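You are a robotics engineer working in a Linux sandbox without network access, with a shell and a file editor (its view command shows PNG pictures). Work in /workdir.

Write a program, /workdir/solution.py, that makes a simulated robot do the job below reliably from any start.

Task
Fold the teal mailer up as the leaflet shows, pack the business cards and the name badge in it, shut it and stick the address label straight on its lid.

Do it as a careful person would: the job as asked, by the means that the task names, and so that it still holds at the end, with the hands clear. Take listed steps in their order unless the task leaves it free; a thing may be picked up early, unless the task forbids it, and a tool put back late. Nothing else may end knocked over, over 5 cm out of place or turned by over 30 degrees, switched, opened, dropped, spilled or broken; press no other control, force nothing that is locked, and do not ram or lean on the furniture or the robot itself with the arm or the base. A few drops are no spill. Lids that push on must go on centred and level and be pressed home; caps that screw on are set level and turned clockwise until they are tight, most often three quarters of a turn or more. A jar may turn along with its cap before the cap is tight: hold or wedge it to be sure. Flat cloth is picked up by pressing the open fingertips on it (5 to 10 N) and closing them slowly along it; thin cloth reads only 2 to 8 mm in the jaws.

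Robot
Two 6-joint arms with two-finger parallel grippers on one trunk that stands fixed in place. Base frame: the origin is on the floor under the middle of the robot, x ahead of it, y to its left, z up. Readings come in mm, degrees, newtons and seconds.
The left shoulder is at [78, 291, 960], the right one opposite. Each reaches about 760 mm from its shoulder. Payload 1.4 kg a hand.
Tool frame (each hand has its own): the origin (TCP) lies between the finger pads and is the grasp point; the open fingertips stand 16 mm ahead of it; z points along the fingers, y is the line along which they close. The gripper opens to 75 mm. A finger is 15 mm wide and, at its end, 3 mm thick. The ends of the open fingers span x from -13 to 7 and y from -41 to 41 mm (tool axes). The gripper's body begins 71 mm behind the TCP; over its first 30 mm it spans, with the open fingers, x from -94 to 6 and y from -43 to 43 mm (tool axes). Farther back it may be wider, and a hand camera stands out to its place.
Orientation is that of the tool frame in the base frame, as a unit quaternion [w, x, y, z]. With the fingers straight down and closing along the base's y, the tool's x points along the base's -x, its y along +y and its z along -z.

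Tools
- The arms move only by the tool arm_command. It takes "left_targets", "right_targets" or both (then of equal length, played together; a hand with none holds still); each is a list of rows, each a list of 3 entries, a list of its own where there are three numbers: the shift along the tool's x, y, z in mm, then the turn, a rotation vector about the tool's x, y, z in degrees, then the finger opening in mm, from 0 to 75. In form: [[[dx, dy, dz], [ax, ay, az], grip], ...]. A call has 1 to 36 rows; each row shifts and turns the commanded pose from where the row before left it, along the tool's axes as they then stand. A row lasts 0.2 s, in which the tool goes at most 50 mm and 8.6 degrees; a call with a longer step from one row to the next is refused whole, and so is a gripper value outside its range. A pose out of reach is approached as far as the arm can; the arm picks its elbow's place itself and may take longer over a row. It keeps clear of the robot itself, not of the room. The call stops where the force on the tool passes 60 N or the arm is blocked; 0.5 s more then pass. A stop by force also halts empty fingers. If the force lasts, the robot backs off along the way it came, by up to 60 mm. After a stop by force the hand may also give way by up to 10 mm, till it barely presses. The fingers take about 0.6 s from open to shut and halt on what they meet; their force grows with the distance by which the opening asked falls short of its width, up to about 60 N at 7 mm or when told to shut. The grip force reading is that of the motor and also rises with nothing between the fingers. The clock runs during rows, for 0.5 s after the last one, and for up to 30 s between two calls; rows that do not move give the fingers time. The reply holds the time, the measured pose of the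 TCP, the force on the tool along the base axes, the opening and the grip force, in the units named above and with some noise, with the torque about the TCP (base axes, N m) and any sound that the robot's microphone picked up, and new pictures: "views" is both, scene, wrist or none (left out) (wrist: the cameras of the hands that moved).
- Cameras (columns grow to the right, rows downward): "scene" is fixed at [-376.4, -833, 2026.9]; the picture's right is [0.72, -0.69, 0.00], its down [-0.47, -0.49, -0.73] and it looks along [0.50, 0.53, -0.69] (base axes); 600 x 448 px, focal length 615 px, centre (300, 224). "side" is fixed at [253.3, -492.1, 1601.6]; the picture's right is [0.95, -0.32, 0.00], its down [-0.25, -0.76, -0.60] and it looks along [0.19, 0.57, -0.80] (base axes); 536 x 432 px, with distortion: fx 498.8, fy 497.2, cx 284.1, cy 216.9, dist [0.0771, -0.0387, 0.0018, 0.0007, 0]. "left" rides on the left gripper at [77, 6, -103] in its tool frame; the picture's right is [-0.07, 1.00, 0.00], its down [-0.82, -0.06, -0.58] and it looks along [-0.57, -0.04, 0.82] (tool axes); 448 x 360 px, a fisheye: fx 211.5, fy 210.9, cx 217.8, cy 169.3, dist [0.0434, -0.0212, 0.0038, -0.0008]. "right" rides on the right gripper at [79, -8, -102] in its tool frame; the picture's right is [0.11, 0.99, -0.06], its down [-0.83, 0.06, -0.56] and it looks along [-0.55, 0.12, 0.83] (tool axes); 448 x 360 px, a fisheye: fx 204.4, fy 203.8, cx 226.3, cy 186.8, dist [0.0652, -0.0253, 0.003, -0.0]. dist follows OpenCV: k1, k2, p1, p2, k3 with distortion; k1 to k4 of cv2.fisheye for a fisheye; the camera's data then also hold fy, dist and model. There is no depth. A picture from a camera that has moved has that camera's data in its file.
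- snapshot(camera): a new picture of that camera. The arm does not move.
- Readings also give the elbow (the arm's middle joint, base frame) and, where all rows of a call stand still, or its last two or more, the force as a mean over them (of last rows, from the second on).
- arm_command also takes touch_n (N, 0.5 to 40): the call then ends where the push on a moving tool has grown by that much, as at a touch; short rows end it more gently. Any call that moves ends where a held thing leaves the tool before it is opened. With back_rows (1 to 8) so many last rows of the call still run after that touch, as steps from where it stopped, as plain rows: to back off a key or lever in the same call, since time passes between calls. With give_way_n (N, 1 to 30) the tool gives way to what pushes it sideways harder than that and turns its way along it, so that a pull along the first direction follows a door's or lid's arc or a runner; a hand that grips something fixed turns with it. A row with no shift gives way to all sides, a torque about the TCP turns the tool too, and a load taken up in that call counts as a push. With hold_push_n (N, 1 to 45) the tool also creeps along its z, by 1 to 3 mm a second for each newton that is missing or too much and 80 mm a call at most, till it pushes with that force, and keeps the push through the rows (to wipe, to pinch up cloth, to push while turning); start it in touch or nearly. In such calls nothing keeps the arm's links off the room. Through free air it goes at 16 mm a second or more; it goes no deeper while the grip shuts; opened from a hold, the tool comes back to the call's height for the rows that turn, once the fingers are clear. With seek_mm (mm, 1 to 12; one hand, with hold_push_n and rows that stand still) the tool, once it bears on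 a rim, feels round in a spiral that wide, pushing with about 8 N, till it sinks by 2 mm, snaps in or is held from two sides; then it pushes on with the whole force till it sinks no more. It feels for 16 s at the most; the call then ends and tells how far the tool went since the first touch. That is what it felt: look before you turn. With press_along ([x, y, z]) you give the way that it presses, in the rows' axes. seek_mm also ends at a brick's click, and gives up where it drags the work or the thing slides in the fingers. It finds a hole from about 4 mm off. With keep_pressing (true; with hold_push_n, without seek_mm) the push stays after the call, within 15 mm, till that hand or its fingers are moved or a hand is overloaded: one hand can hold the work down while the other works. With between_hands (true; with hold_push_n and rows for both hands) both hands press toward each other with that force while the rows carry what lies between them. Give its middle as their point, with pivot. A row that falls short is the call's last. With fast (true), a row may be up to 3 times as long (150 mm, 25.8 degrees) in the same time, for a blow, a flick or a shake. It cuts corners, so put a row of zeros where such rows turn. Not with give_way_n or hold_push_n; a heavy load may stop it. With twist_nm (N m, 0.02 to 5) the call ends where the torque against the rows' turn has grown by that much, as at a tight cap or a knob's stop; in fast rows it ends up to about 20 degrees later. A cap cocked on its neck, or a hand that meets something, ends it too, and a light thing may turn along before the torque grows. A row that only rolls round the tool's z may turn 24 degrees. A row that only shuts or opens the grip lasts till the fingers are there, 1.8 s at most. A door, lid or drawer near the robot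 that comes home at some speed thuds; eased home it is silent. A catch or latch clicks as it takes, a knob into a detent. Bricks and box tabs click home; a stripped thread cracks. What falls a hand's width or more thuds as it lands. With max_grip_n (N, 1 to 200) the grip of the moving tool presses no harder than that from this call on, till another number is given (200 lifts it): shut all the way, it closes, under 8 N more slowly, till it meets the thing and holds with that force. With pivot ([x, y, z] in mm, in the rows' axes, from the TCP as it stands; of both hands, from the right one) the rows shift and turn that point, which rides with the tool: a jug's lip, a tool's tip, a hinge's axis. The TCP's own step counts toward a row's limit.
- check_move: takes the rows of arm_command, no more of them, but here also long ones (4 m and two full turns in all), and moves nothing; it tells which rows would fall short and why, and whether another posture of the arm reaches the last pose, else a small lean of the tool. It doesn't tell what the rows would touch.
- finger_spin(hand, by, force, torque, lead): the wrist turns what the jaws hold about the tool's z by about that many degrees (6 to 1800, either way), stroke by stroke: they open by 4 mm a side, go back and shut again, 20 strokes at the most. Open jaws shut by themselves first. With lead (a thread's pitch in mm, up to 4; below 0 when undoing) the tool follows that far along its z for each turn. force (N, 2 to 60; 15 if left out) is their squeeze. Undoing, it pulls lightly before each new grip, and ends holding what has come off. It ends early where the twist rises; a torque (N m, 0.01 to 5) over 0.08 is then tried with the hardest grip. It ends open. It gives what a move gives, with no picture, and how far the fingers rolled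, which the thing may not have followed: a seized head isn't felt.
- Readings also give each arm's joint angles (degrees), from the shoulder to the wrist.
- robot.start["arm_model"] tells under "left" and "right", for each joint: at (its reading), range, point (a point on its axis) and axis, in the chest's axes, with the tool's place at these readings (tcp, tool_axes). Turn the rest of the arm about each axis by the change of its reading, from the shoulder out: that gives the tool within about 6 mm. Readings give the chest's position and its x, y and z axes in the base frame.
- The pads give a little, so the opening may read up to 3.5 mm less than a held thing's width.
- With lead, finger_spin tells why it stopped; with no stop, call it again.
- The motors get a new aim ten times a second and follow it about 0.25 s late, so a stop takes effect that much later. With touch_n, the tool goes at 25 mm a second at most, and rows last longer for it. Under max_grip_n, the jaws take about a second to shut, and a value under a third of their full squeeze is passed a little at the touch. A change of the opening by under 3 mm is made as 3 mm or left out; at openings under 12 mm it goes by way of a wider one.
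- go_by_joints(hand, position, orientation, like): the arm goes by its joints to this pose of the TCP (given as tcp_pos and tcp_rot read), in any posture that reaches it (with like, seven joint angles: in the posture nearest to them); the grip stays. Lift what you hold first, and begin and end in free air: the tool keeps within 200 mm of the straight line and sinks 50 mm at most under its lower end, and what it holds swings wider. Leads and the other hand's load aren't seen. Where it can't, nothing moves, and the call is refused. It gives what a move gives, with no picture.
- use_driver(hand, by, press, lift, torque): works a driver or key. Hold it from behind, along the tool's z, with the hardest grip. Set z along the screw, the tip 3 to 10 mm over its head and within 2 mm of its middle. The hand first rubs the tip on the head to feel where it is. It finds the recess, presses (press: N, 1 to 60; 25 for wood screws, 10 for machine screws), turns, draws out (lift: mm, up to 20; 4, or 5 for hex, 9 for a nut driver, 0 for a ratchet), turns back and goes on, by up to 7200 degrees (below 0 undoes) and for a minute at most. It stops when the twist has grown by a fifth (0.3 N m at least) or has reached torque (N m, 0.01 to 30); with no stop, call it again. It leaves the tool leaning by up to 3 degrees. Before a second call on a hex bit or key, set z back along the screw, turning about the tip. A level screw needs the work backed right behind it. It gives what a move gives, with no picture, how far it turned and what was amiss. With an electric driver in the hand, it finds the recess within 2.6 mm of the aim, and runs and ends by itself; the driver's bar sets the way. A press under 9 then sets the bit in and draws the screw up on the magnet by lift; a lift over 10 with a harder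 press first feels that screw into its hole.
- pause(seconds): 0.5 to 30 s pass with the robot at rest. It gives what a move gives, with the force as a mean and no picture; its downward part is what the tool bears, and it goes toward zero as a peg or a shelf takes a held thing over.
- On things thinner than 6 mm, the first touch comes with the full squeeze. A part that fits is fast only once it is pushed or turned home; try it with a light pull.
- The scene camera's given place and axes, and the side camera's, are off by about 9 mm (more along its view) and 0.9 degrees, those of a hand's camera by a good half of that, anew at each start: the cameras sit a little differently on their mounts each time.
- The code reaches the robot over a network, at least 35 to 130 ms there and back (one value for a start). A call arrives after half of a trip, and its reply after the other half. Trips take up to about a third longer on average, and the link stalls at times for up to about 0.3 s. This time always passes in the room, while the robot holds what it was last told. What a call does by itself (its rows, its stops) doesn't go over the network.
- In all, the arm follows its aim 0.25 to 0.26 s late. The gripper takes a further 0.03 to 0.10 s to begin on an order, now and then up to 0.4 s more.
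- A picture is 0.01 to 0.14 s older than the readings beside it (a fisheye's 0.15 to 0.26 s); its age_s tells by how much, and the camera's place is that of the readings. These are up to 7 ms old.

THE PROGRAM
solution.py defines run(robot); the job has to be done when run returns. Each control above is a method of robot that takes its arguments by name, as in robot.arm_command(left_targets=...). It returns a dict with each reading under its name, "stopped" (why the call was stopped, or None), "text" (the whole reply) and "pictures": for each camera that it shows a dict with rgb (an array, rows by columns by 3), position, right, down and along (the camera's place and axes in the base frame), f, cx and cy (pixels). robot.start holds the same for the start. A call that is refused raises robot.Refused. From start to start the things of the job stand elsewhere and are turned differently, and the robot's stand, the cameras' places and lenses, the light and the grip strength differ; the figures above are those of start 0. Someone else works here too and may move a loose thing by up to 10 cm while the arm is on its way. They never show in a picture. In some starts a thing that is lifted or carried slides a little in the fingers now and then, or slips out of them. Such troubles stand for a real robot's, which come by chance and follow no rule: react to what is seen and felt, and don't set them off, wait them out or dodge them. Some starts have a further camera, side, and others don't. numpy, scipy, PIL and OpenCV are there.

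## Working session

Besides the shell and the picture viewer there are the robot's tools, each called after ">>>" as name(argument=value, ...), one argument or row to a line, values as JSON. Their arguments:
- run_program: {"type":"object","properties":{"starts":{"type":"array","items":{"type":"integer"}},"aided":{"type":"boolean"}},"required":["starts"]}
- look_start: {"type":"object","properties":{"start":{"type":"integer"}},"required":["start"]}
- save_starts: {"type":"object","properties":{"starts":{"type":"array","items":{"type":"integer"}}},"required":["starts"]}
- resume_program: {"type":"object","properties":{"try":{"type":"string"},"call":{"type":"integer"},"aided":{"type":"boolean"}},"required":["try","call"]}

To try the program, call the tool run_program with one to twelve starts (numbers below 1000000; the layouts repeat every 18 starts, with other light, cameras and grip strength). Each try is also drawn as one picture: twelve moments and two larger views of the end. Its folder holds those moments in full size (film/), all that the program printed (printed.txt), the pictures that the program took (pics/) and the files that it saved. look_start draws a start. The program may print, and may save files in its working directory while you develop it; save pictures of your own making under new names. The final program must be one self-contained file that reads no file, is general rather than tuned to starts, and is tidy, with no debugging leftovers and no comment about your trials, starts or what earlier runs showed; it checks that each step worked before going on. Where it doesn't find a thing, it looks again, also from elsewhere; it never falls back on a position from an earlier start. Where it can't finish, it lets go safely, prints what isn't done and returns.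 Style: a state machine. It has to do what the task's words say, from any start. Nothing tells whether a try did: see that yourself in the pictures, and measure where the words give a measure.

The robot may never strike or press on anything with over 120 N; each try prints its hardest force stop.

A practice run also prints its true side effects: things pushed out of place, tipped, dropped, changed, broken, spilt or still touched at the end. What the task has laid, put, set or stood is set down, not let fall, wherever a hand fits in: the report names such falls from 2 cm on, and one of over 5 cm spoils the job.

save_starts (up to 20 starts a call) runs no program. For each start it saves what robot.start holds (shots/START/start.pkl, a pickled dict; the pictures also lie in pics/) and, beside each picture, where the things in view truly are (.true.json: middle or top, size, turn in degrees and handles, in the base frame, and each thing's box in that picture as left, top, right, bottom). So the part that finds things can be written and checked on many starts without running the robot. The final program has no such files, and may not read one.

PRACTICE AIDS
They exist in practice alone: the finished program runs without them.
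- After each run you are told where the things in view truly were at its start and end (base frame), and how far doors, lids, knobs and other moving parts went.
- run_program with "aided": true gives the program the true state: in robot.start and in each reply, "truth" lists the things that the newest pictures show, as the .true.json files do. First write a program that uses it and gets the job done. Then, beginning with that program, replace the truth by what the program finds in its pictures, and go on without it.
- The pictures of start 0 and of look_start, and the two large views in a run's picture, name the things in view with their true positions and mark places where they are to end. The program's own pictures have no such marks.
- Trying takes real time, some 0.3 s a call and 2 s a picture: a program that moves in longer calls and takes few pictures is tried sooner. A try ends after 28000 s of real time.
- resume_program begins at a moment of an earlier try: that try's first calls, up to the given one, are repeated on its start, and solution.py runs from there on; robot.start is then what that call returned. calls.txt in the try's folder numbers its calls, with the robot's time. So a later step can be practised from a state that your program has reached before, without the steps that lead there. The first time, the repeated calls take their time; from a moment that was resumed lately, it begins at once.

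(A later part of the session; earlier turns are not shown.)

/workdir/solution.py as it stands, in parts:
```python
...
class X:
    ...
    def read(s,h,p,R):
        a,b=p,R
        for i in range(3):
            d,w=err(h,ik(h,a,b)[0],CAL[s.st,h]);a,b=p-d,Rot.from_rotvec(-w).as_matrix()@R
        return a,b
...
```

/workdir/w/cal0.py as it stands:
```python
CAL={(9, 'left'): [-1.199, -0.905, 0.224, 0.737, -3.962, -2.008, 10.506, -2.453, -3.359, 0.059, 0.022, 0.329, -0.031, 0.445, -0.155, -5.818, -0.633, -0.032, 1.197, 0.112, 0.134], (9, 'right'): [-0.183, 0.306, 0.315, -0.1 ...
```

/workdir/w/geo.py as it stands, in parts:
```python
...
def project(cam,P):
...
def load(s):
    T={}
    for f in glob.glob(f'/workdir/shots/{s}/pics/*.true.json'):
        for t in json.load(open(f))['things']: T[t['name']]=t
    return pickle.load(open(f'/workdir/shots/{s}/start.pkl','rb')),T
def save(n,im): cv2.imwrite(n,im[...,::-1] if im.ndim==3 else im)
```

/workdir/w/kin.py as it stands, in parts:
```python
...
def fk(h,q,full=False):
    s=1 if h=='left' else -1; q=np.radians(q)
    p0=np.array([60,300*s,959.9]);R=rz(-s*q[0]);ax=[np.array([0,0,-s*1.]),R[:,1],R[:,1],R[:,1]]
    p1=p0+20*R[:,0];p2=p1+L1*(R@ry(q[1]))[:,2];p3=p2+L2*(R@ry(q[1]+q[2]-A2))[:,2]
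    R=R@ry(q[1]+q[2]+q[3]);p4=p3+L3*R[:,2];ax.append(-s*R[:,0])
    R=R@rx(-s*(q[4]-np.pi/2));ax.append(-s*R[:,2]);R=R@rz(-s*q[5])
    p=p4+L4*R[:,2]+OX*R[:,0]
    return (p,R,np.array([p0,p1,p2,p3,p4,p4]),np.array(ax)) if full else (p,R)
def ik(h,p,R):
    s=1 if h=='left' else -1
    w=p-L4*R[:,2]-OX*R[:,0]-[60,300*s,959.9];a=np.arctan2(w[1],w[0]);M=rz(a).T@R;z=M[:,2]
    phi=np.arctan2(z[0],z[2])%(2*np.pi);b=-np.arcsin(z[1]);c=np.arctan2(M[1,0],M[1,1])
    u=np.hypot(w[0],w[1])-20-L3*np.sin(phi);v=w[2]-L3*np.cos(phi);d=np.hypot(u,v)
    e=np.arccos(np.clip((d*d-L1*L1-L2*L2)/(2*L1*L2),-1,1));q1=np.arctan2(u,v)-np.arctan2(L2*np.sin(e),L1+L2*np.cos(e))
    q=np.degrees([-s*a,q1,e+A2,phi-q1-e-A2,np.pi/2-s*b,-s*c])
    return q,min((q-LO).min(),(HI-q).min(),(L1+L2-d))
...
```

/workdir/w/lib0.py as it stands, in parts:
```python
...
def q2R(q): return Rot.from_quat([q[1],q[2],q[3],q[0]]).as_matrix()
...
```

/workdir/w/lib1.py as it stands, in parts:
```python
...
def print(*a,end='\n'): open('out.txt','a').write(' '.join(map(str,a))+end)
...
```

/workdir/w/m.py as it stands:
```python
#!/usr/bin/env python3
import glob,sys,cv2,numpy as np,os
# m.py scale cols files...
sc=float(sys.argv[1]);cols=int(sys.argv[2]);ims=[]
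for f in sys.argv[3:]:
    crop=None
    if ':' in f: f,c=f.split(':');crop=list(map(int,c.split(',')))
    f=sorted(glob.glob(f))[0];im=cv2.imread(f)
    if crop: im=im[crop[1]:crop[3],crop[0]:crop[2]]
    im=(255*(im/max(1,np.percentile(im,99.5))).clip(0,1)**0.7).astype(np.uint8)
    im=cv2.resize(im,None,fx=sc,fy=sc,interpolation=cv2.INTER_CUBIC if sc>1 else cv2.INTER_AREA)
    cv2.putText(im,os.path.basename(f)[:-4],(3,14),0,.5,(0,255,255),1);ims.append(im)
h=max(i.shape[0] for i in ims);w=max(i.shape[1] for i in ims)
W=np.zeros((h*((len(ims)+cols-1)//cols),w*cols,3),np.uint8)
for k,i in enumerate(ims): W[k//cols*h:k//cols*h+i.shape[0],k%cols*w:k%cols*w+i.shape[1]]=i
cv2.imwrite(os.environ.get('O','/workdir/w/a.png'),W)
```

View /workdir/w/a.png

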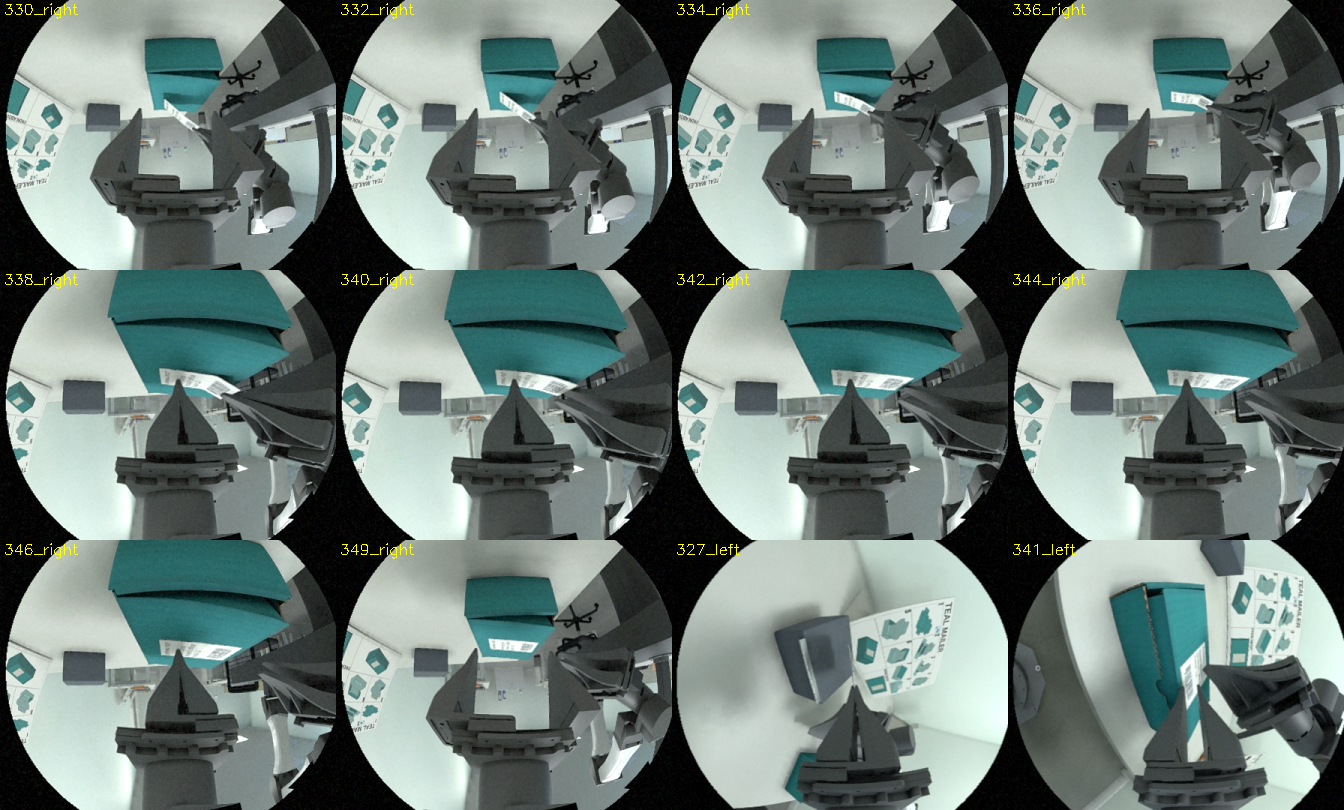

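```bash
cd /workdir; ls runs/022*/ runs/043*/; ls -l --time-style=full-iso runs/040*/pics/*.png | awk '{print $7,$9}' | sed -n '1p;$p'; cat w/fit0.py w/t5.py w/t6.py; cat w/pre.txt w/pre2.txt
```

```text
runs/022_start12/:
calls.txt
cmds.txt
film
film.png
log.pkl
out.txt
pics
printed.txt
solution.py

runs/043_start12/:
calls.txt
cmds.txt
film
film.png
log.pkl
out.txt
pics
printed.txt
solution.py
00:00:00.000000000 runs/040_start12/pics/253_right.png
00:00:00.000000000 runs/040_start12/pics/294_left.png
from kin import *; from lib0 import *; from geo import *
from scipy.ndimage import map_coordinates as mc
half=[(0,-102.7),(7,-105.7),(10,-112.7),(98.4,-112.7),(98.4,-111.3),(122,-109.5),(146.7,-95.5),(146.7,-60),(144,-57.5),(100,-57.5),(100,-55),(158.8,-55),(158.8,-53),(220.3,-49),(220.3,49),(158.8,53),(158.8,55),(100,55),(100,57.5),(144,57.5),(146.7,60),(146.7,95.5),(122,109.5),(98.4,111.3),(92.6,112.8),(92.6,115.5),(104,118),(116,126),(128,140),(140,158),(140,198.5),(92.6,216),(92.6,220.7),(87,220.7),(87,252),(85,261),(78,269),(68,272.5),(0,272.5)]
poly=np.array(half+[(-x,y) for x,y in half[-2:0:-1]])
def samples(poly,step=4):
    P=[];N=[]
    for a,b in zip(poly,np.roll(poly,-1,0)):
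        L=np.linalg.norm(b-a);n=int(L/step)
        if L<7: continue
        for t in (np.arange(n)+.5)/n:
            p=a+t*(b-a)
            if 54<abs(p[1])<58.5 and abs(p[0])<150: continue
            P.append(p);N.append(np.array([b[1]-a[1],a[0]-b[0]])/L)
    return np.c_[P,np.zeros(len(P))],np.c_[N,np.zeros(len(P))]
SP,SN=samples(poly)
def teal(rgb):
    f=cv2.GaussianBlur(rgb.astype(np.float32),(0,0),.6)+6
    return np.log(f[...,1]*.6+f[...,2]*.4)-np.log(f[...,0])
def camT(c): return np.array(c['position']),Rot.from_matrix(np.stack([c['right'],c['down'],c['along']],1)).as_matrix()
def withT(c,p,R): return dict(c,position=p,right=R[:,0],down=R[:,1],along=R[:,2])
def fit(c,Mp,MR):
    p,R=camT(c);P=Mp+SP@MR.T;N=SN@MR.T;t=teal(c['rgb']);g=c['rgb'][...,0].astype(np.float32)
    H,W=t.shape
    for rad in(40,30,20,14,9,5,3,3):
        cc=withT(c,p,R);uv=project(cc,P);n=project(cc,P+np.cross([0,0,1],N))-uv;n=np.c_[n[:,1],-n[:,0]];n/=np.linalg.norm(n,axis=1)[:,None]
        n*=np.sign(((project(cc,P+N)-uv)*n).sum(1))[:,None]
        s=np.arange(-rad-2,rad+2.01,.5);X=uv[:,None]+s[None,:,None]*n[:,None]
        T=mc(t,[X[...,1],X[...,0]],order=1);G=mc(g,[X[...,1],X[...,0]],order=1)
        d=(G[:,5:-3]-G[:,3:-5])*(T[:,:-8]>.4)*(T[:,8:]<.3)*(G[:,8:]>G[:,:-8]*1.6)
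        k=d.argmax(1);i=np.arange(len(k));ok=(d[i,k]>8)&(k>0)&(k<d.shape[1]-1)
        e=G[:,5:-3]-G[:,3:-5];k=k.clip(1,d.shape[1]-2);a,b,cn=e[i,k-1],e[i,k],e[i,k+1]
        off=s[4:-4][k]+.5*np.clip(.5*(a-cn)/np.minimum(a-2*b+cn,-1e-3),-1,1)
        if ok.sum()<30: return None
        tgt=(uv+off[:,None]*n)[ok];nn=n[ok];PP=P[ok]
        for it in range(5):
            f=lambda x:((project(withT(c,p+x[:3],Rot.from_rotvec(x[3:]/200).as_matrix()@R),PP)-tgt)*nn).sum(1)
            r=f(np.zeros(6));J=np.stack([(f(np.eye(6)[j]*.01)-r)/.01 for j in range(6)],1)
            w=1/(1+(r/max(rad/6,.4))**2);Hs=J.T@(J*w[:,None])
            x=-np.linalg.solve(Hs+np.diag([1,1,1,0,0,0])*(rad>10)*50+1e-3*np.eye(6),J.T@(w*r));p=p+x[:3];R=Rot.from_rotvec(x[3:]/200).as_matrix()@R
    return p,R,ok.sum(),np.median(abs(r)),Hs,(PP,tgt,nn,np.where(ok)[0])
CEN={'teal mailer':(0,0),'lid':(0,166.7),'tuck flap':(0,246.5),'back wall':(0,83.9),'front wall':(0,-83.9)}
for sd,sg in(('left',-1),('right',1)):
    for n,(x,y) in {'lid wing':(114.2,168.2),'back ear':(122.6,82.4),'front ear':(122.6,-82.4),'outer wall':(129.8,0),'wall top':(161.2,0),'inner wall':(192,0)}.items(): CEN[sd+' '+n]=(sg*x,y)
def flatpose(truths):
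    A=[];Bq=[]
    for t in truths:
        n=t['name'].replace('teal mailer ','')
        if n in CEN: A.append(CEN[n]);Bq.append(t['centre'])
    A=np.array(A);Bq=np.array(Bq);a=(A-A.mean(0))@[1,1j];b=(Bq-Bq.mean(0))[:,:2]@[1,1j];R=rz(np.angle((b*a.conj()).sum()))
    return Bq.mean(0)-R@np.r_[A.mean(0),0],R
if __name__=='__main__':
  res={}
  for s in (9,12,5):
    first,out=pickle.load(open(f'../runs/003_start{s}/log.pkl','rb'));res[s]=[]
    key=[str([t['centre'] for t in o[4]['truth'] if t['name']=='teal mailer']) for o in out]
    for i,(h,p,R,r1,r) in enumerate(out):
        if key[i]=='[]': continue
        Mp,MR=flatpose([t for o,k in zip(out,key) if k==key[i] for t in o[4]['truth']]);c=r['pictures'][h];f=fit(c,Mp,MR)
        if f is None: continue
        p0,R0=camT(c)
        if i%8==0: print(s,h,qof(r,h),f[2],round(f[3],2),f[0]-p0,np.degrees(Rot.from_matrix(f[1]@R0.T).as_rotvec()),'tip',f[0]+f[1]@R0.T@(r[h+'_tcp_pos']-p0)-r[h+'_tcp_pos'])
        res[s].append((i,h,Mp,MR,f))
  pickle.dump(res,open('fit0.pkl','wb'))
from fit0 import *
from scipy.optimize import least_squares
res=pickle.load(open('fit0.pkl','rb'))
np.set_printoptions(precision=2)
def grav(h,q):
    p,R,P,A=fk(h,q,True)
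    ms=[(1.47,(P[1]+P[2])/2,1),(0.98,(P[2]+P[3])/2,2),(.47,P[4]*.8+P[3]*.2-A[4]*(1 if h=='left' else -1)*-50,3),(.4,P[4],4),(.75,p-44*R[:,0]-95*R[:,2],5)]
    return np.array([sum(A[j]@np.cross(c-P[j],[0,0,-9.81e-3*m]) for m,c,k in ms if k>=j) for j in range(6)])
def design(h,q,dq,c,terms):
    p,R,P,A=fk(h,q,True);pc,Rc=camT(c);tau=grav(h,q)
    rot=lambda a,o:np.r_[np.cross(a,pc-o),a*200]*np.pi/180
    tr=lambda a:np.r_[a,0,0,0]
    J=[rot(A[j],P[j]) for j in range(6)];C={}
    C['off']=J;C['cam']=[tr(R[:,k]) for k in range(3)]+[rot(R[:,k],pc) for k in range(3)]
    C['base']=[tr(e) for e in np.eye(3)]; C['tilt']=[rot(e,P[0]) for e in np.eye(3)[:2]]
    C['flex']=[J[j]*tau[j] for j in range(1,5)]
    C['back']=[J[j]*np.tanh(tau[j]/.1) for j in range(3,5)]
    C['dir']=[J[j]*np.sign(dq[j]) for j in range(6)]
    C['gain']=[J[j]*(q[j]-[30,35,100,0,90,0][j])/57.3 for j in range(6)]
    C['quad']=[J[j]*((q[j]-[30,35,100,0,90,0][j])/57.3)**2 for j in range(6)]
    C['len']=[tr(unit(P[j+1]-P[j])) for j in range(4)]
    C['twist']=[tr(A[1])]+[rot(a,P[j]) for j in (1,2,3) for a in (unit(P[j+1]-P[j]),np.cross(A[1],unit(P[j+1]-P[j])))]
    return np.array([v for t in terms for v in C[t]]).T,[len(C[t]) for t in terms]
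if __name__=='__main__':
 for s in res:
  first,out=pickle.load(open(f'../runs/003_start{s}/log.pkl','rb'))
  for hh in('left','right'):
   for terms in(['off','cam','base'],['off','cam','base','flex'],['off','cam','base','flex','back'],['off','cam','base','flex','dir'],['off','cam','base','flex','gain'],['off','cam','base','flex','tilt','len','twist'],['off','cam','base','flex','back','dir','gain','quad','tilt','len']):
    As=[];bs=[];raw=[]
    for k,h,Mp,MR,f in res[s]:
        if h!=hh or f[2]<120 or f[3]>.5 or k%45==0: continue
        r=out[k][4];c=r['pictures'][h];q=qof(r,h);pc,Rc=camT(c)
        A,ns=design(h,q,q-qof(out[k-1][4],h),c,terms);b=np.r_[f[0]-pc,200*Rot.from_matrix(f[1]@Rc.T).as_rotvec()]
        L=np.linalg.cholesky(np.linalg.inv(np.linalg.inv(f[4])*1+np.eye(6)*.3**2)).T;As.append(L@A);bs.append(L@b);raw.append((A,b,r[h+'_tcp_pos']-pc))
    As=np.array(As);bs=np.array(bs);w=np.ones(len(bs))
    for it in range(6):
        A=(As*w[:,None,None]).reshape(-1,As.shape[2]);x=np.linalg.solve(A.T@A+np.eye(A.shape[1])*.1,A.T@(bs*w[:,None]).ravel());e=np.sqrt(((As@x-bs)**2).mean(1));w=1/np.sqrt(1+(e/np.median(e)/2)**2)
    tip=np.array([(b-A@x)[:3]+np.cross((b-A@x)[3:]/200,d) for A,b,d in raw])
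    print(s,hh,terms[3:],'chi %.2f'%np.median(e),'tip',np.median(abs(tip),0)*1.48)
   print({t:v for t,v in zip(terms,np.split(x,np.cumsum(ns)))})
from t5 import *
terms=['off','base','flex','tilt','len','back','cam'];CAL={}
for s in res:
  first,out=pickle.load(open(f'../runs/003_start{s}/log.pkl','rb'))
  for hh in('left','right'):
    As=[];bs=[]
    for k,h,Mp,MR,f in res[s]:
        if h!=hh or f[2]<120 or f[3]>.5: continue
        r=out[k][4];c=r['pictures'][h];q=qof(r,h);pc,Rc=camT(c)
        A,ns=design(h,q,q,c,terms);b=np.r_[f[0]-pc,200*Rot.from_matrix(f[1]@Rc.T).as_rotvec()]
        L=np.linalg.cholesky(np.linalg.inv(np.linalg.inv(f[4])*1+np.eye(6)*.3**2+np.outer(A[:,0],A[:,0])*.25**2)).T;As.append(L@A);bs.append(L@b)
    As=np.array(As);bs=np.array(bs);w=np.ones(len(bs));sg=np.array([2]*6+[5]*3+[.2,.2,.5,1]+[1,1]+[3]*4+[.2]*2+[5]*3+[.5]*3)
    for it in range(6):
        A=(As*w[:,None,None]).reshape(-1,As.shape[2]);x=np.linalg.solve(A.T@A+np.diag(sg**-2),A.T@(bs*w[:,None]).ravel());e=np.sqrt(((As@x-bs)**2).mean(1));w=1/np.sqrt(1+(e/np.median(e)/2)**2)
    print(s,hh,np.median(e).round(2),x);CAL[s,hh]=x[:-6].round(3).tolist()
open('cal0.py','w').write('CAL='+repr(CAL)+'\n')
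def pre(robot):
    st=which(robot);b=X(robot,st);P,MR=b.box()
    b.go(right=([300,-250,930],ori('right',[300,-250],10),0),left=([300,220,930],ori('left',[260,220],10),0))
    R=MR@frame([0,0,-1],x=[0,-1,0])
    two=lambda L,**k:b.go(left=[(P(-185,y,z),R,0,(0,0,-f)) for y,z,f in L],right=[(P(185,y,z),R,0,(0,0,-f)) for y,z,f in L],**k)
    two([(66,40,0)]);two([(66,-1,0),(66,-1,2)],v=5)
    two([(0,-1,2)],v=5);two([(15,-1,0),(20,50,0)],v=10,views='wrist')
    b.go(right=([400,-280,900],ori('right',[400,-280],10),0))
    return b
def main(robot):
    b=X(robot,12);P0,MR=b.box();P=lambda x,y,z:P0(x-30,y-35,z)
    go=lambda w,**k:b.go(left=w,**k)
    x=-50;D=28
    def pose(a,t,g,out=0,up=0):
        c,s=np.cos(np.radians(a)),np.sin(np.radians(a));z=np.array([0,np.sin(np.radians(t)),-np.cos(np.radians(t))]);n=np.array([0,-z[2],z[1]])
        return (P(*(np.array([x,-55-58*c-out,58*s+up])+D*z+n*g/2)),MR@frame(z,x=[-1,0,0]),g)
    go([pose(60,30,0)]*5,views='wrist')
    a0=60
    for a in(100,115,125,135):
        r=go([pose(k,90-k,0,0,-2) for k in np.linspace(a0,a,6)]+[pose(a,90-a,0,0,-2)]*2,v=8,views='both');print('   T',r['left_torque'])
        if a==115: robot.pause(seconds=20);r=robot.pause(seconds=1);b.n+=2;print('   T',r['left_torque'])
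        go([pose(k,90-k,0) for k in np.linspace(a,a-33,4)]);go([(None,None,25)]*4,views='wrist');a0=a-33
        if a==100: robot.pause(seconds=30);b.n+=1;b.snap('left')
        go([(None,None,0)]*4)
```

```bash
cd /workdir/w; cat map.py; python3 map.py; ls -la *.png
```

```text
from fit0 import *
ims=[]
for s in range(18):
    st,T=load(s);m=T.get('teal mailer');z=T['address label']['centre'][2]-76 if 'address label' in T else m['centre'][2]-1
    k=3.2;W,H=380,220
    im=ortho(st['pictures']['scene'],(900,580,z),(0,-k,0),(-k,0,0),W,H)[...,::-1].copy()
    im=(255*(im/np.percentile(im,99)).clip(0,1)**.8).astype(np.uint8)
    px=lambda p:np.c_[(580-p[:,1])/k,(900-p[:,0])/k].astype(np.int32)
    o='%d '%s
    for n in('business cards','name badge','address label'):
        if n not in T: continue
        t=T[n];c=np.array(t['centre']);a,b=t['size'][:2];P=c+np.array([[a,b,0],[-a,b,0],[-a,-b,0],[a,-b,0]])/2@rz(np.radians(t['yaw'])).T
        cv2.polylines(im,[px(P)],True,(0,0,255),1);d=c[:2]-[60,300 if n[0]=='a' else -300]
        o+='| %s r%d az%d rel%d (%d,%d) '%(n[0],np.hypot(*d),np.degrees(np.arctan2(d[1],d[0])),(t['yaw']+(90 if b>a else 0)-np.degrees(np.arctan2(d[1],d[0]))+90)%180-90,*c[:2])
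    for p in((400,0),(300,0)): cv2.circle(im,tuple(map(int,px(np.array([p]))[0])),2,(0,255,255),-1)
    print(o);cv2.putText(im,str(s),(3,14),0,.5,(0,255,255),1);ims.append(im)
ims+=[im*0]*2
cv2.imwrite('a.png',np.vstack([np.hstack(ims[i:i+4]) for i in range(0,20,4)]))
0 | b r346 az10 rel26 (401,-236) | n r675 az16 rel72 (709,-113) | a r337 az12 rel-16 (389,375) 
1 | b r588 az3 rel72 (647,-264) | n r374 az0 rel25 (434,-304) | a r542 az-4 rel-26 (601,254) 
2 | b r440 az8 rel-26 (495,-233) | n r443 az30 rel24 (444,-78) | a r372 az21 rel-6 (407,435) 
3 | b r401 az17 rel87 (444,-182) | n r679 az18 rel-75 (704,-82) | a r401 az18 rel3 (441,427) 
4 | b r560 az2 rel49 (620,-277) | n r380 az8 rel-87 (436,-241) | a r580 az0 rel39 (640,306) 
5 | b r411 az1 rel-9 (471,-292) | n r269 az-5 rel-17 (328,-326) | a r562 az0 rel-1 (622,307) 
6 | b r539 az-9 rel23 (591,-393) | n r346 az-8 rel-77 (403,-350) | a r528 az-6 rel2 (585,241) 
7 | b r307 az9 rel-83 (363,-247) | n r571 az3 rel54 (630,-266) | a r466 az-4 rel37 (525,267) 
8 | b r532 az25 rel0 (542,-74) | n r476 az10 rel35 (529,-214) | a r506 az15 rel5 (547,438) 
9 | b r537 az16 rel3 (576,-151) | n r672 az16 rel71 (704,-105) | a r544 az13 rel-32 (589,427) 
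10 | b r521 az14 rel72 (565,-170) | n r405 az10 rel41 (459,-226) | a r289 az22 rel-10 (327,411) 
11 | b r331 az-2 rel75 (391,-313) | n r537 az8 rel19 (592,-224) | a r468 az2 rel-30 (528,324) 
12 | b r496 az5 rel28 (555,-256) | n r350 az2 rel52 (410,-282) | a r559 az-6 rel-27 (616,239) 
13 | b r572 az-11 rel25 (621,-413) | n r363 az-5 rel-45 (422,-337) | a r397 az-5 rel-3 (456,261) 
14 | b r624 az16 rel37 (660,-127) | n r418 az13 rel-74 (467,-203) | a r533 az17 rel-29 (569,459) 
15 | b r477 az-2 rel-77 (537,-317) | n r337 az-17 rel-88 (382,-400) | a r583 az-7 rel-1 (638,219) 
16 | b r358 az-14 rel-57 (408,-388) | n r454 az0 rel82 (514,-302) | a r397 az-9 rel36 (452,235) 
17 | b r390 az-36 rel11 (374,-532) | n r597 az-20 rel-57 (618,-514) | a r687 az-22 rel22 (693,33) 
-rw-r--r-- 1 agent agent 2201111 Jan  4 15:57 a.png
-rw-r--r-- 1 agent agent 2046232 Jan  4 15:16 b.png
-rw-r--r-- 1 agent agent 2777350 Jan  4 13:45 c.png
```

View /workdir/w/a.png

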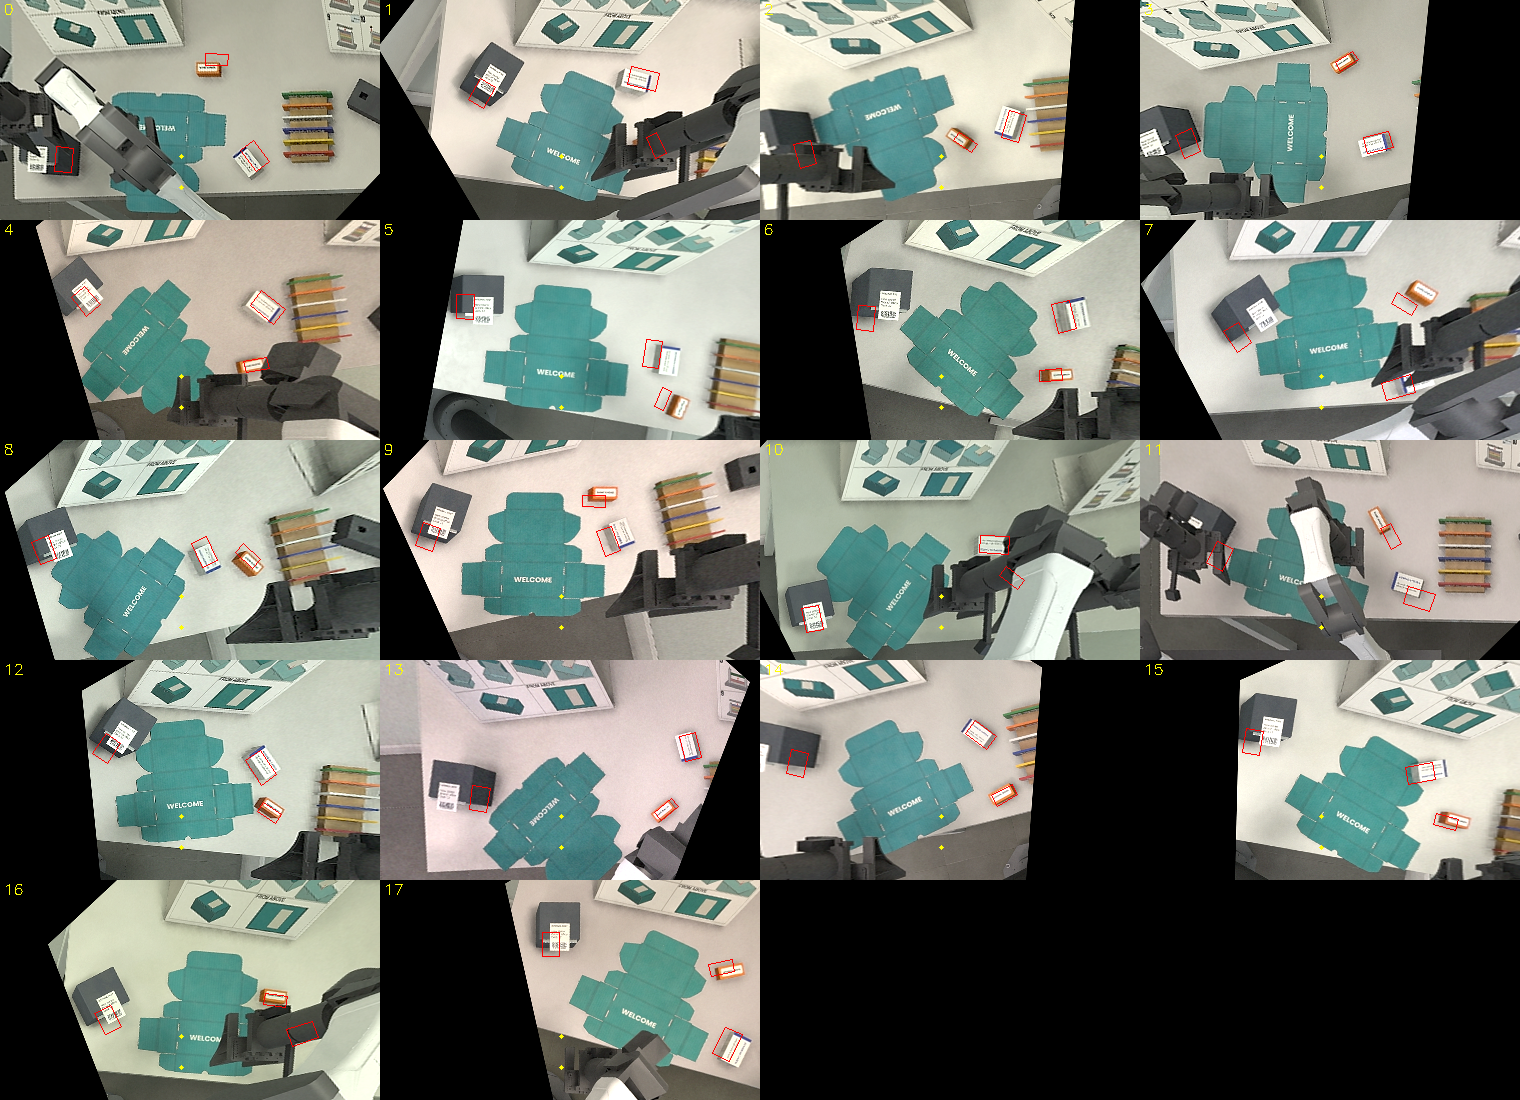

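```bash
cd /workdir; for r in 016 022 023; do echo "# $r"; sed -n '/^def main/,$p' runs/$r*/solution.py; done; grep -h "^def main" -A22 runs/003_start12/solution.py | head -30
```

```text
# 016
def main(robot):
    b=pre(robot);P,MR=b.box()
    go=lambda w,**k:b.go(left=w,**k)
    x=-50;D=25
    def pose(a,t,g,out=0,up=0):
        c,s=np.cos(np.radians(a)),np.sin(np.radians(a));z=np.array([0,np.sin(np.radians(t)),-np.cos(np.radians(t))]);n=np.array([0,-z[2],z[1]])
        return (P(*(np.array([x,-55-58*c-out,58*s+up])+D*z+n*g/2)),MR@frame(z,x=[-1,0,0]),g)
    go(pose(0,30,60,15,50));go([pose(0,30,60,15),pose(0,30,55,2)],v=8,views='wrist')
    for g in(40,30,20,10,0): go(pose(60-np.degrees(np.arctan2(g,D)),30,g),v=5,views='both')
    a0=60
    for a in(60,75,90,105,120,135):
        r=go([pose(k,90-k,0) for k in np.linspace(a0,a,6)]+[pose(a,90-a,0)]*2,v=8,views='both');print('   T',r['left_torque'])
        p,R,_=pose(a,90-a,0);go([(p,R,75)]*6,views='wrist');a0=b.T['teal mailer front wall']['now']
        if a==105: robot.pause(seconds=30);b.snap('left')
        P,MR=b.box();p,R,_=pose(a0,90-a0,0);go([(p,R,75)]+[(p,R,0)]*4)
# 022
def main(robot):
    b=Y(robot,12);L,R='left','right'
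    Q=b.O([-.7,0,-1],[1,0,0]);b.t[R]=(b.P(40,45,2)-16*Q[:,2],Q);b.F[R]=np.array([0,0,-14.]);b.up(R)
    Rl=b.O([0,tand(10),-1],[-1,0,0])
    b.mv(L,((-50,-85,80),Rl,40),((-50,-68,75),Rl,40))
    Rr=b.O([-.7,.5,-.6],[0,-1,0])
    b.mv(R,((125,250,60),Rr,0))
    b.mv(L,((-50,-60,28),Rl,40),*[(None,None,0)]*4,v=15)
    b.mv(L,((-50,-60,70),b.MR@ry(np.radians(-10))@b.MR.T@Rl,0),v=10,views='both')
    b.mv(R,((125,250,5),Rr,0),((60,250,5),Rr,0),v=15,views='both')
    b.mv(L,((-50,-60,28),Rl,0),v=10,views='both')
    b.mv(L,*[(None,None,30)]*3,((-50,-68,80),Rl,30),v=15,views='both');b.upd()
    b.hold(L,(-50,0),b.O([.6,0,-1],[-1,0,0]))
    arc=lambda a,r=190:((60,55+r*cosd(a)+8*sind(a),r*sind(a)-20*max(cosd(a),0)),Rr,0)
    a0=8
    for a in(20,40,65,90):
        b.mv(R,*[arc(k) for k in np.linspace(a0,a,4)],v=15,views='both');a0=a
    b.mv(R,*[arc(k) for k in np.linspace(a0,30,4)],v=15,views='both')
# 023
def main(robot):
    b=Y(robot,12);L,R='left','right'
    b.up(L,70,d=(-20,0));b.hold(L,(-190,10),b.O([.6,.3,-1],y=[0,1,0]),z=70) if 0 else b.hold(L,(-195,10),b.O([.8,0,-1],[-1,0,0]),z=70)
    Rr=b.O([-.7,.5,-.6],[0,-1,0]);Rr2=b.O([-.7,.1,-.6],[0,-1,0])
    arc=lambda a,r=185:((60,55+r*cosd(a)+8*sind(a),r*sind(a)-20*max(cosd(a),0)),Rr if a<70 else Rr2,0)
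    a0=30
    for a in(90,125,150):
        b.mv(R,*[arc(k) for k in np.linspace(a0,a,5)],v=25,views='both');a0=a
    b.wait(30);b.wait(30)
    b.mv(R,*[arc(k) for k in np.linspace(a0,55,7)],v=20,views='both')
    b.mv(R,((170,190,170),Rr,0),((210,0,150),Rr,0))
    b.hold(R,(120,0),b.O([-.8,0,-1],[1,0,0]),z=30)
    b.up(L,80,0)
    Rl=b.O([.3,.3,-1],[0,-1,0])
    b.mv(L,((-140,-85,80),Rl,0),((-140,-80,12),Rl,0))
    ear=lambda a,k,r=38:((-98-r*cosd(a),k*(55-r*sind(a)),12),Rl,0)
    a0=-30
    for a in(45,90,135):
        b.mv(L,*[ear(k,-1) for k in np.linspace(a0,a,4)],v=12,views='both');a0=a
    b.mv(L,((-170,0,20),Rl,0),views='both')
```

```bash
cd /workdir/w; cat > t11.py <<'E'
from kin import *;from lib0 import *;from geo import *
np.set_printoptions(precision=2)
KP=np.array([80,80,80,10,10,10.])
for run in('040','038','036'):
  L=pickle.load(open(glob.glob(f'../runs/{run}*/log.pkl')[0],'rb'))
  for h in('left','right'):
    D=[];Tq=[];E=[]
    for r,c,F in L:
        p,R=np.array(r[h+'_tcp_pos']),q2R(r[h+'_tcp_rot']);q=ik(h,p,R)[0];qc=ik(h,*c[h])[0];_,_,P,A=fk(h,q,True)
        tau=np.cross(A,p-P)@r[h+'_force']/1000+A@r[h+'_torque'];D.append(qc-q);Tq.append(-np.degrees(tau/KP));E.append(fk(h,q+Tq[-1])[0]-c[h][0])
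    D=np.array(D);Tq=np.array(Tq);print(run,h,'slope',(D*Tq).sum(0)/(D*D).sum(0),'res',(D-Tq).std(0),'mean',(D-Tq).mean(0),'medabs',np.median(abs(D),0),'E',np.mean(E,0),np.std(E,0))
for s in (9,12,5):
    first,out=pickle.load(open(f'../runs/003_start{s}/log.pkl','rb'))
    k=[str([(t['centre'],t['yaw']) for t in o[4]['truth'] if t['name']=='teal mailer']) for o in out];print(s,sorted(set(k)))
    for hh in('left','right'):
        D=[];S=[]
        for i,(h,p,R,r1,r) in enumerate(out):
            if h!=hh or i%45==0: continue
            q=ik(h,np.array(r[h+'_tcp_pos']),q2R(r[h+'_tcp_rot']))[0];qc=ik(h,np.array(p,float),R)[0];p0,R0=out[i-1][1:3]
            q0=ik(h,np.array(p)*.9+.1*np.array(p0),R@Rot.from_rotvec(.1*Rot.from_matrix(R.T@R0).as_rotvec()).as_matrix())[0];D.append(qc-q);S.append(np.sign(qc-q0))
        D=np.array(D);S=np.array(S);f=np.median(D*S,0);print(' ',hh,'fric',f,'res',np.median(abs(D-f*S),0)*1.48,'bias',np.median(D-f*S,0))
for s in range(18):
    st,T=load(s);print(s,[(n[:9],T[n]['size']) for n in('teal mailer lid','address label','label feeder') if n in T],[ (list(map(int,T[n]['centre'])),T[n]['yaw'],T[n]['size']) for n in T if n=='leaflet'])
E
python3 t11.py; python3 m.py 1.2 2 ../shots/0/pics/*_scene.png ../shots/12/pics/*_scene.png ../runs/043*/pics/330_right.png ../runs/041*/pics/308_left.png
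```

```text
040 left slope [0.22 0.73 0.19 0.63 1.11 0.24] res [0.3  0.55 0.58 1.44 0.81 0.34] mean [-0.25  0.08 -0.77  1.34 -0.38 -0.46] medabs [0.31 0.48 1.02 1.27 0.4  0.64] E [ 0.05 -0.51 -3.14] [6.56 2.39 5.42]
040 right slope [ 0.31  0.86  0.73 -0.02  1.    0.11] res [0.29 0.35 0.46 1.96 0.76 0.4 ] mean [ 0.03  0.16 -0.12  0.19 -0.07  0.21] medabs [0.23 0.48 0.43 0.36 0.27 0.22] E [ 0.53 -0.21  0.84] [7.24 5.53 4.81]
038 left slope [0.14 0.78 0.13 0.9  1.19 0.03] res [0.29 0.47 0.61 1.17 0.68 0.26] mean [-0.16 -0.02 -0.79  0.59 -0.06 -0.61] medabs [0.16 0.63 0.88 1.19 0.34 0.59] E [-2.77 -0.96 -3.57] [5.77 2.83 4.22]
038 right slope [ 0.38  0.54  0.42 -0.94  0.97  0.01] res [0.28 0.41 0.42 1.49 0.73 0.39] mean [-0.03  0.11 -0.15  0.26 -0.    0.04] medabs [0.32 0.36 0.4  0.4  0.4  0.26] E [0.54 0.44 0.32] [6.46 2.5  4.32]
036 left slope [ 0.    0.93 -0.15  0.58  1.23  0.26] res [0.28 0.35 0.56 1.33 0.76 0.43] mean [ 0.08 -0.02 -0.91  1.13 -0.02 -0.28] medabs [0.14 0.7  0.84 2.14 1.13 0.3 ] E [-0.82  0.46 -3.77] [6.3  2.9  4.54]
036 right slope [0.8  0.77 0.03 2.75 0.57 0.53] res [0.25 0.19 0.51 1.2  0.91 0.35] mean [ 0.1  -0.14 -0.25  0.07  0.06  0.09] medabs [0.02 0.08 0.3  0.06 0.09 0.25] E [-1.51 -1.07 -1.83] [6.97 2.42 2.89]
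9 ['[([445.0, 104.0, 743.0], -92.0)]', '[([450.0, 95.0, 743.0], -91.0)]']
  left fric [0.05 0.4  0.17 0.3  0.26 0.23] res [0.4  0.33 0.25 0.4  0.47 0.33] bias [ 0.27 -0.12 -0.04 -0.19  0.31  0.17]
  right fric [0.12 0.41 0.35 0.31 0.29 0.26] res [0.13 0.36 0.35 0.37 0.26 0.4 ] bias [-0.03 -0.17 -0.12  0.18  0.17  0.27]
12 ['[([423.0, -19.0, 758.0], -85.0)]', '[([424.0, -14.0, 758.0], -86.0)]']
  left fric [0.11 0.34 0.21 0.11 0.22 0.22] res [0.11 0.27 0.39 0.36 0.23 0.25] bias [ 0.   -0.13  0.17 -0.22 -0.08  0.04]
  right fric [0.18 0.34 0.26 0.4  0.26 0.19] res [0.32 0.44 0.43 0.52 0.37 0.32] bias [ 0.2  -0.27  0.02  0.21  0.23  0.21]
5 ['[([424.0, 33.0, 754.0], -95.0)]', '[([428.0, 38.0, 754.0], -95.0)]']
  left fric [ 0.14  0.31  0.24 -0.    0.21  0.25] res [0.11 0.21 0.42 0.52 0.22 0.17] bias [ 0.01 -0.07  0.24 -0.29  0.03  0.02]
  right fric [0.15 0.39 0.12 0.31 0.31 0.14] res [0.13 0.24 0.5  0.62 0.37 0.23] bias [ 0.05  0.06 -0.34  0.42  0.25  0.02]Traceback (most recent call last):
  File "/workdir/w/t11.py", line 23, in <module>
    st,T=load(s);print(s,[(n[:9],T[n]['size']) for n in('teal mailer lid','address label','label feeder') if n in T],[ (list(map(int,T[n]['centre'])),T[n]['yaw'],T[n]['size']) for n in T if n=='leaflet'])
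                                 ~~~~^^^^^^^^
KeyError: 'size'
```

View /workdir/w/a.png

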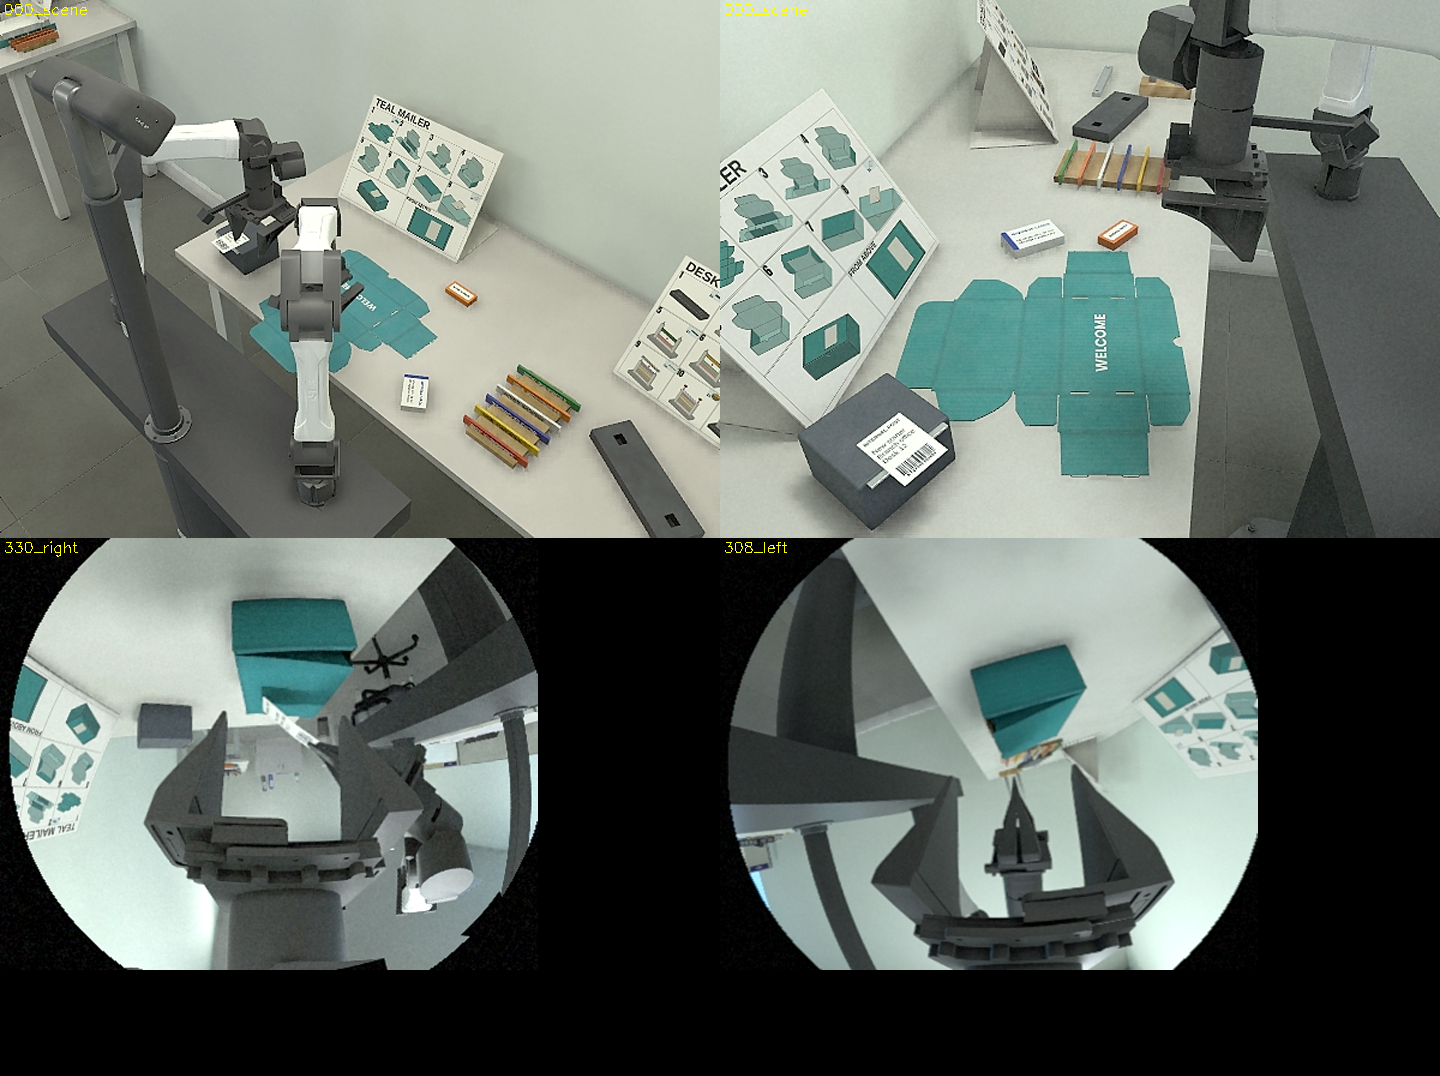

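```bash
cd /workdir/w; cat > t12.py <<'E'
from kin import *;from lib0 import *;from geo import *
print({(n,tuple(T[n]['size'])) for s in range(18) for T in [load(s)[1]] for n in('teal mailer','address label','label feeder','leaflet','slat holder') if n in T})
ims=[]
for s in (0,12):
    st,T=load(s);c=st['pictures']['scene'];im=c['rgb'].copy()
    for z in(893,850):
        P=np.array([[150,-420,z],[150,420,z],[-90,420,z],[-90,-420,z]],float);P=np.vstack([np.linspace(a,b,10) for a,b in zip(P,np.roll(P,-1,0))])
        cv2.polylines(im,[project(c,P).astype(np.int32)],True,(255,0,0))
    ims.append(im)
top=np.hstack(ims);ims=[]
for f,g in(('../shots/12/pics/000_left',75),('../shots/5/pics/000_right',75),(sorted(glob.glob('../runs/040*/pics/*left.png'))[3][:-4],0),(sorted(glob.glob('../runs/041*/pics/*right.png'))[0][:-4],0)):
    im=cv2.imread(f+'.png')[150:300,124:324,::-1];ims.append(cv2.resize(im,None,fx=3,fy=3,interpolation=cv2.INTER_CUBIC))
save('a.png',np.vstack([top,np.hstack(ims[:2])[:330],np.hstack(ims[2:])[:330]]))
print(open('../runs/041_start12/pics/297_right.json').read()[:900])
E
python3 t12.py; sed -n '/^def run/,$p' ../runs/003_start12/solution.py
```

```text
{('slat holder', (117.0, 219.0, 14.0)), ('address label', (56.0, 78.0, 0.0)), ('slat holder', (114.0, 213.0, 13.0)), ('slat holder', (111.0, 209.0, 13.0)), ('slat holder', (119.0, 224.0, 14.0)), ('teal mailer', (201.0, 110.0, 2.0)), ('label feeder', (120.0, 118.0, 75.0)), ('slat holder', (121.0, 226.0, 14.0))}
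{"position": [366.0, -113.3, 945.6], "right": [-0.997, -0.0747, 0.0191], "down": [-0.0226, 0.5198, 0.854], "along": [-0.0737, 0.851, -0.52], "f": 203.8, "cx": 231.6, "cy": 174.2, "fy": 203.2, "dist": [0.0127, -0.0231, 0.0024, -0.0012], "model": "fisheye", "age_s": 0.178}
def run(robot):
    b=B(robot); rng=np.random.default_rng(1); out=[]
    m=[t for t in robot.start['truth'] if t['name']=='teal mailer'][0]; c=np.array(m['centre'])
    D=frame([0,0,-1],x=[-1,0,0])
    t0=time.time()
    park={'left':([250,430,1000],D,75),'right':([250,-430,1000],D,75)}
    b.go(**park,views='both'); first=[robot.start,b.last,b.snap('side')]
    for h,s in(('left',1),('right',-1)):
        n=0
        while n<45:
            p=np.array([rng.uniform(330,560),c[1]+rng.uniform(-130,130),c[2]+rng.uniform(40,170)])
            a=np.arctan2(p[1]-300*s,p[0]-60)
            R=rz(a)@ry(np.radians(rng.uniform(115,185)))@rx(np.radians(rng.uniform(-40,40)))@rz(np.radians(rng.uniform(-110,110)))
            q,mg=ik(h,p,R)
            if mg<6: continue
            ok=True; rv=Rot.from_matrix(b.R[h].T@R).as_rotvec()
            for f in np.linspace(0.1,1,12):
                pi=b.p[h]+f*(p-b.p[h]);Ri=b.R[h]@Rot.from_rotvec(rv*f).as_matrix()
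                if ik(h,pi,Ri)[1]<3 or (pi+Ri@[90,0,-110])[2]<c[2]+70: ok=False
            if not ok: continue
            n+=1
            r=b.go(**{h:(p,R,75 if n%2 else 0)},views='none'); 
            r2=b.go(**{h:(p,R,None)},views='wrist'); out.append((h,p,R,r,r2))
        b.go(**{h:([330,200*s,980],D,75)}); b.go(**{h:park[h]})
    print('real',time.time()-t0)
    pickle.dump((first,out),open('log.pkl','wb'))
    print('.'*1800)
```

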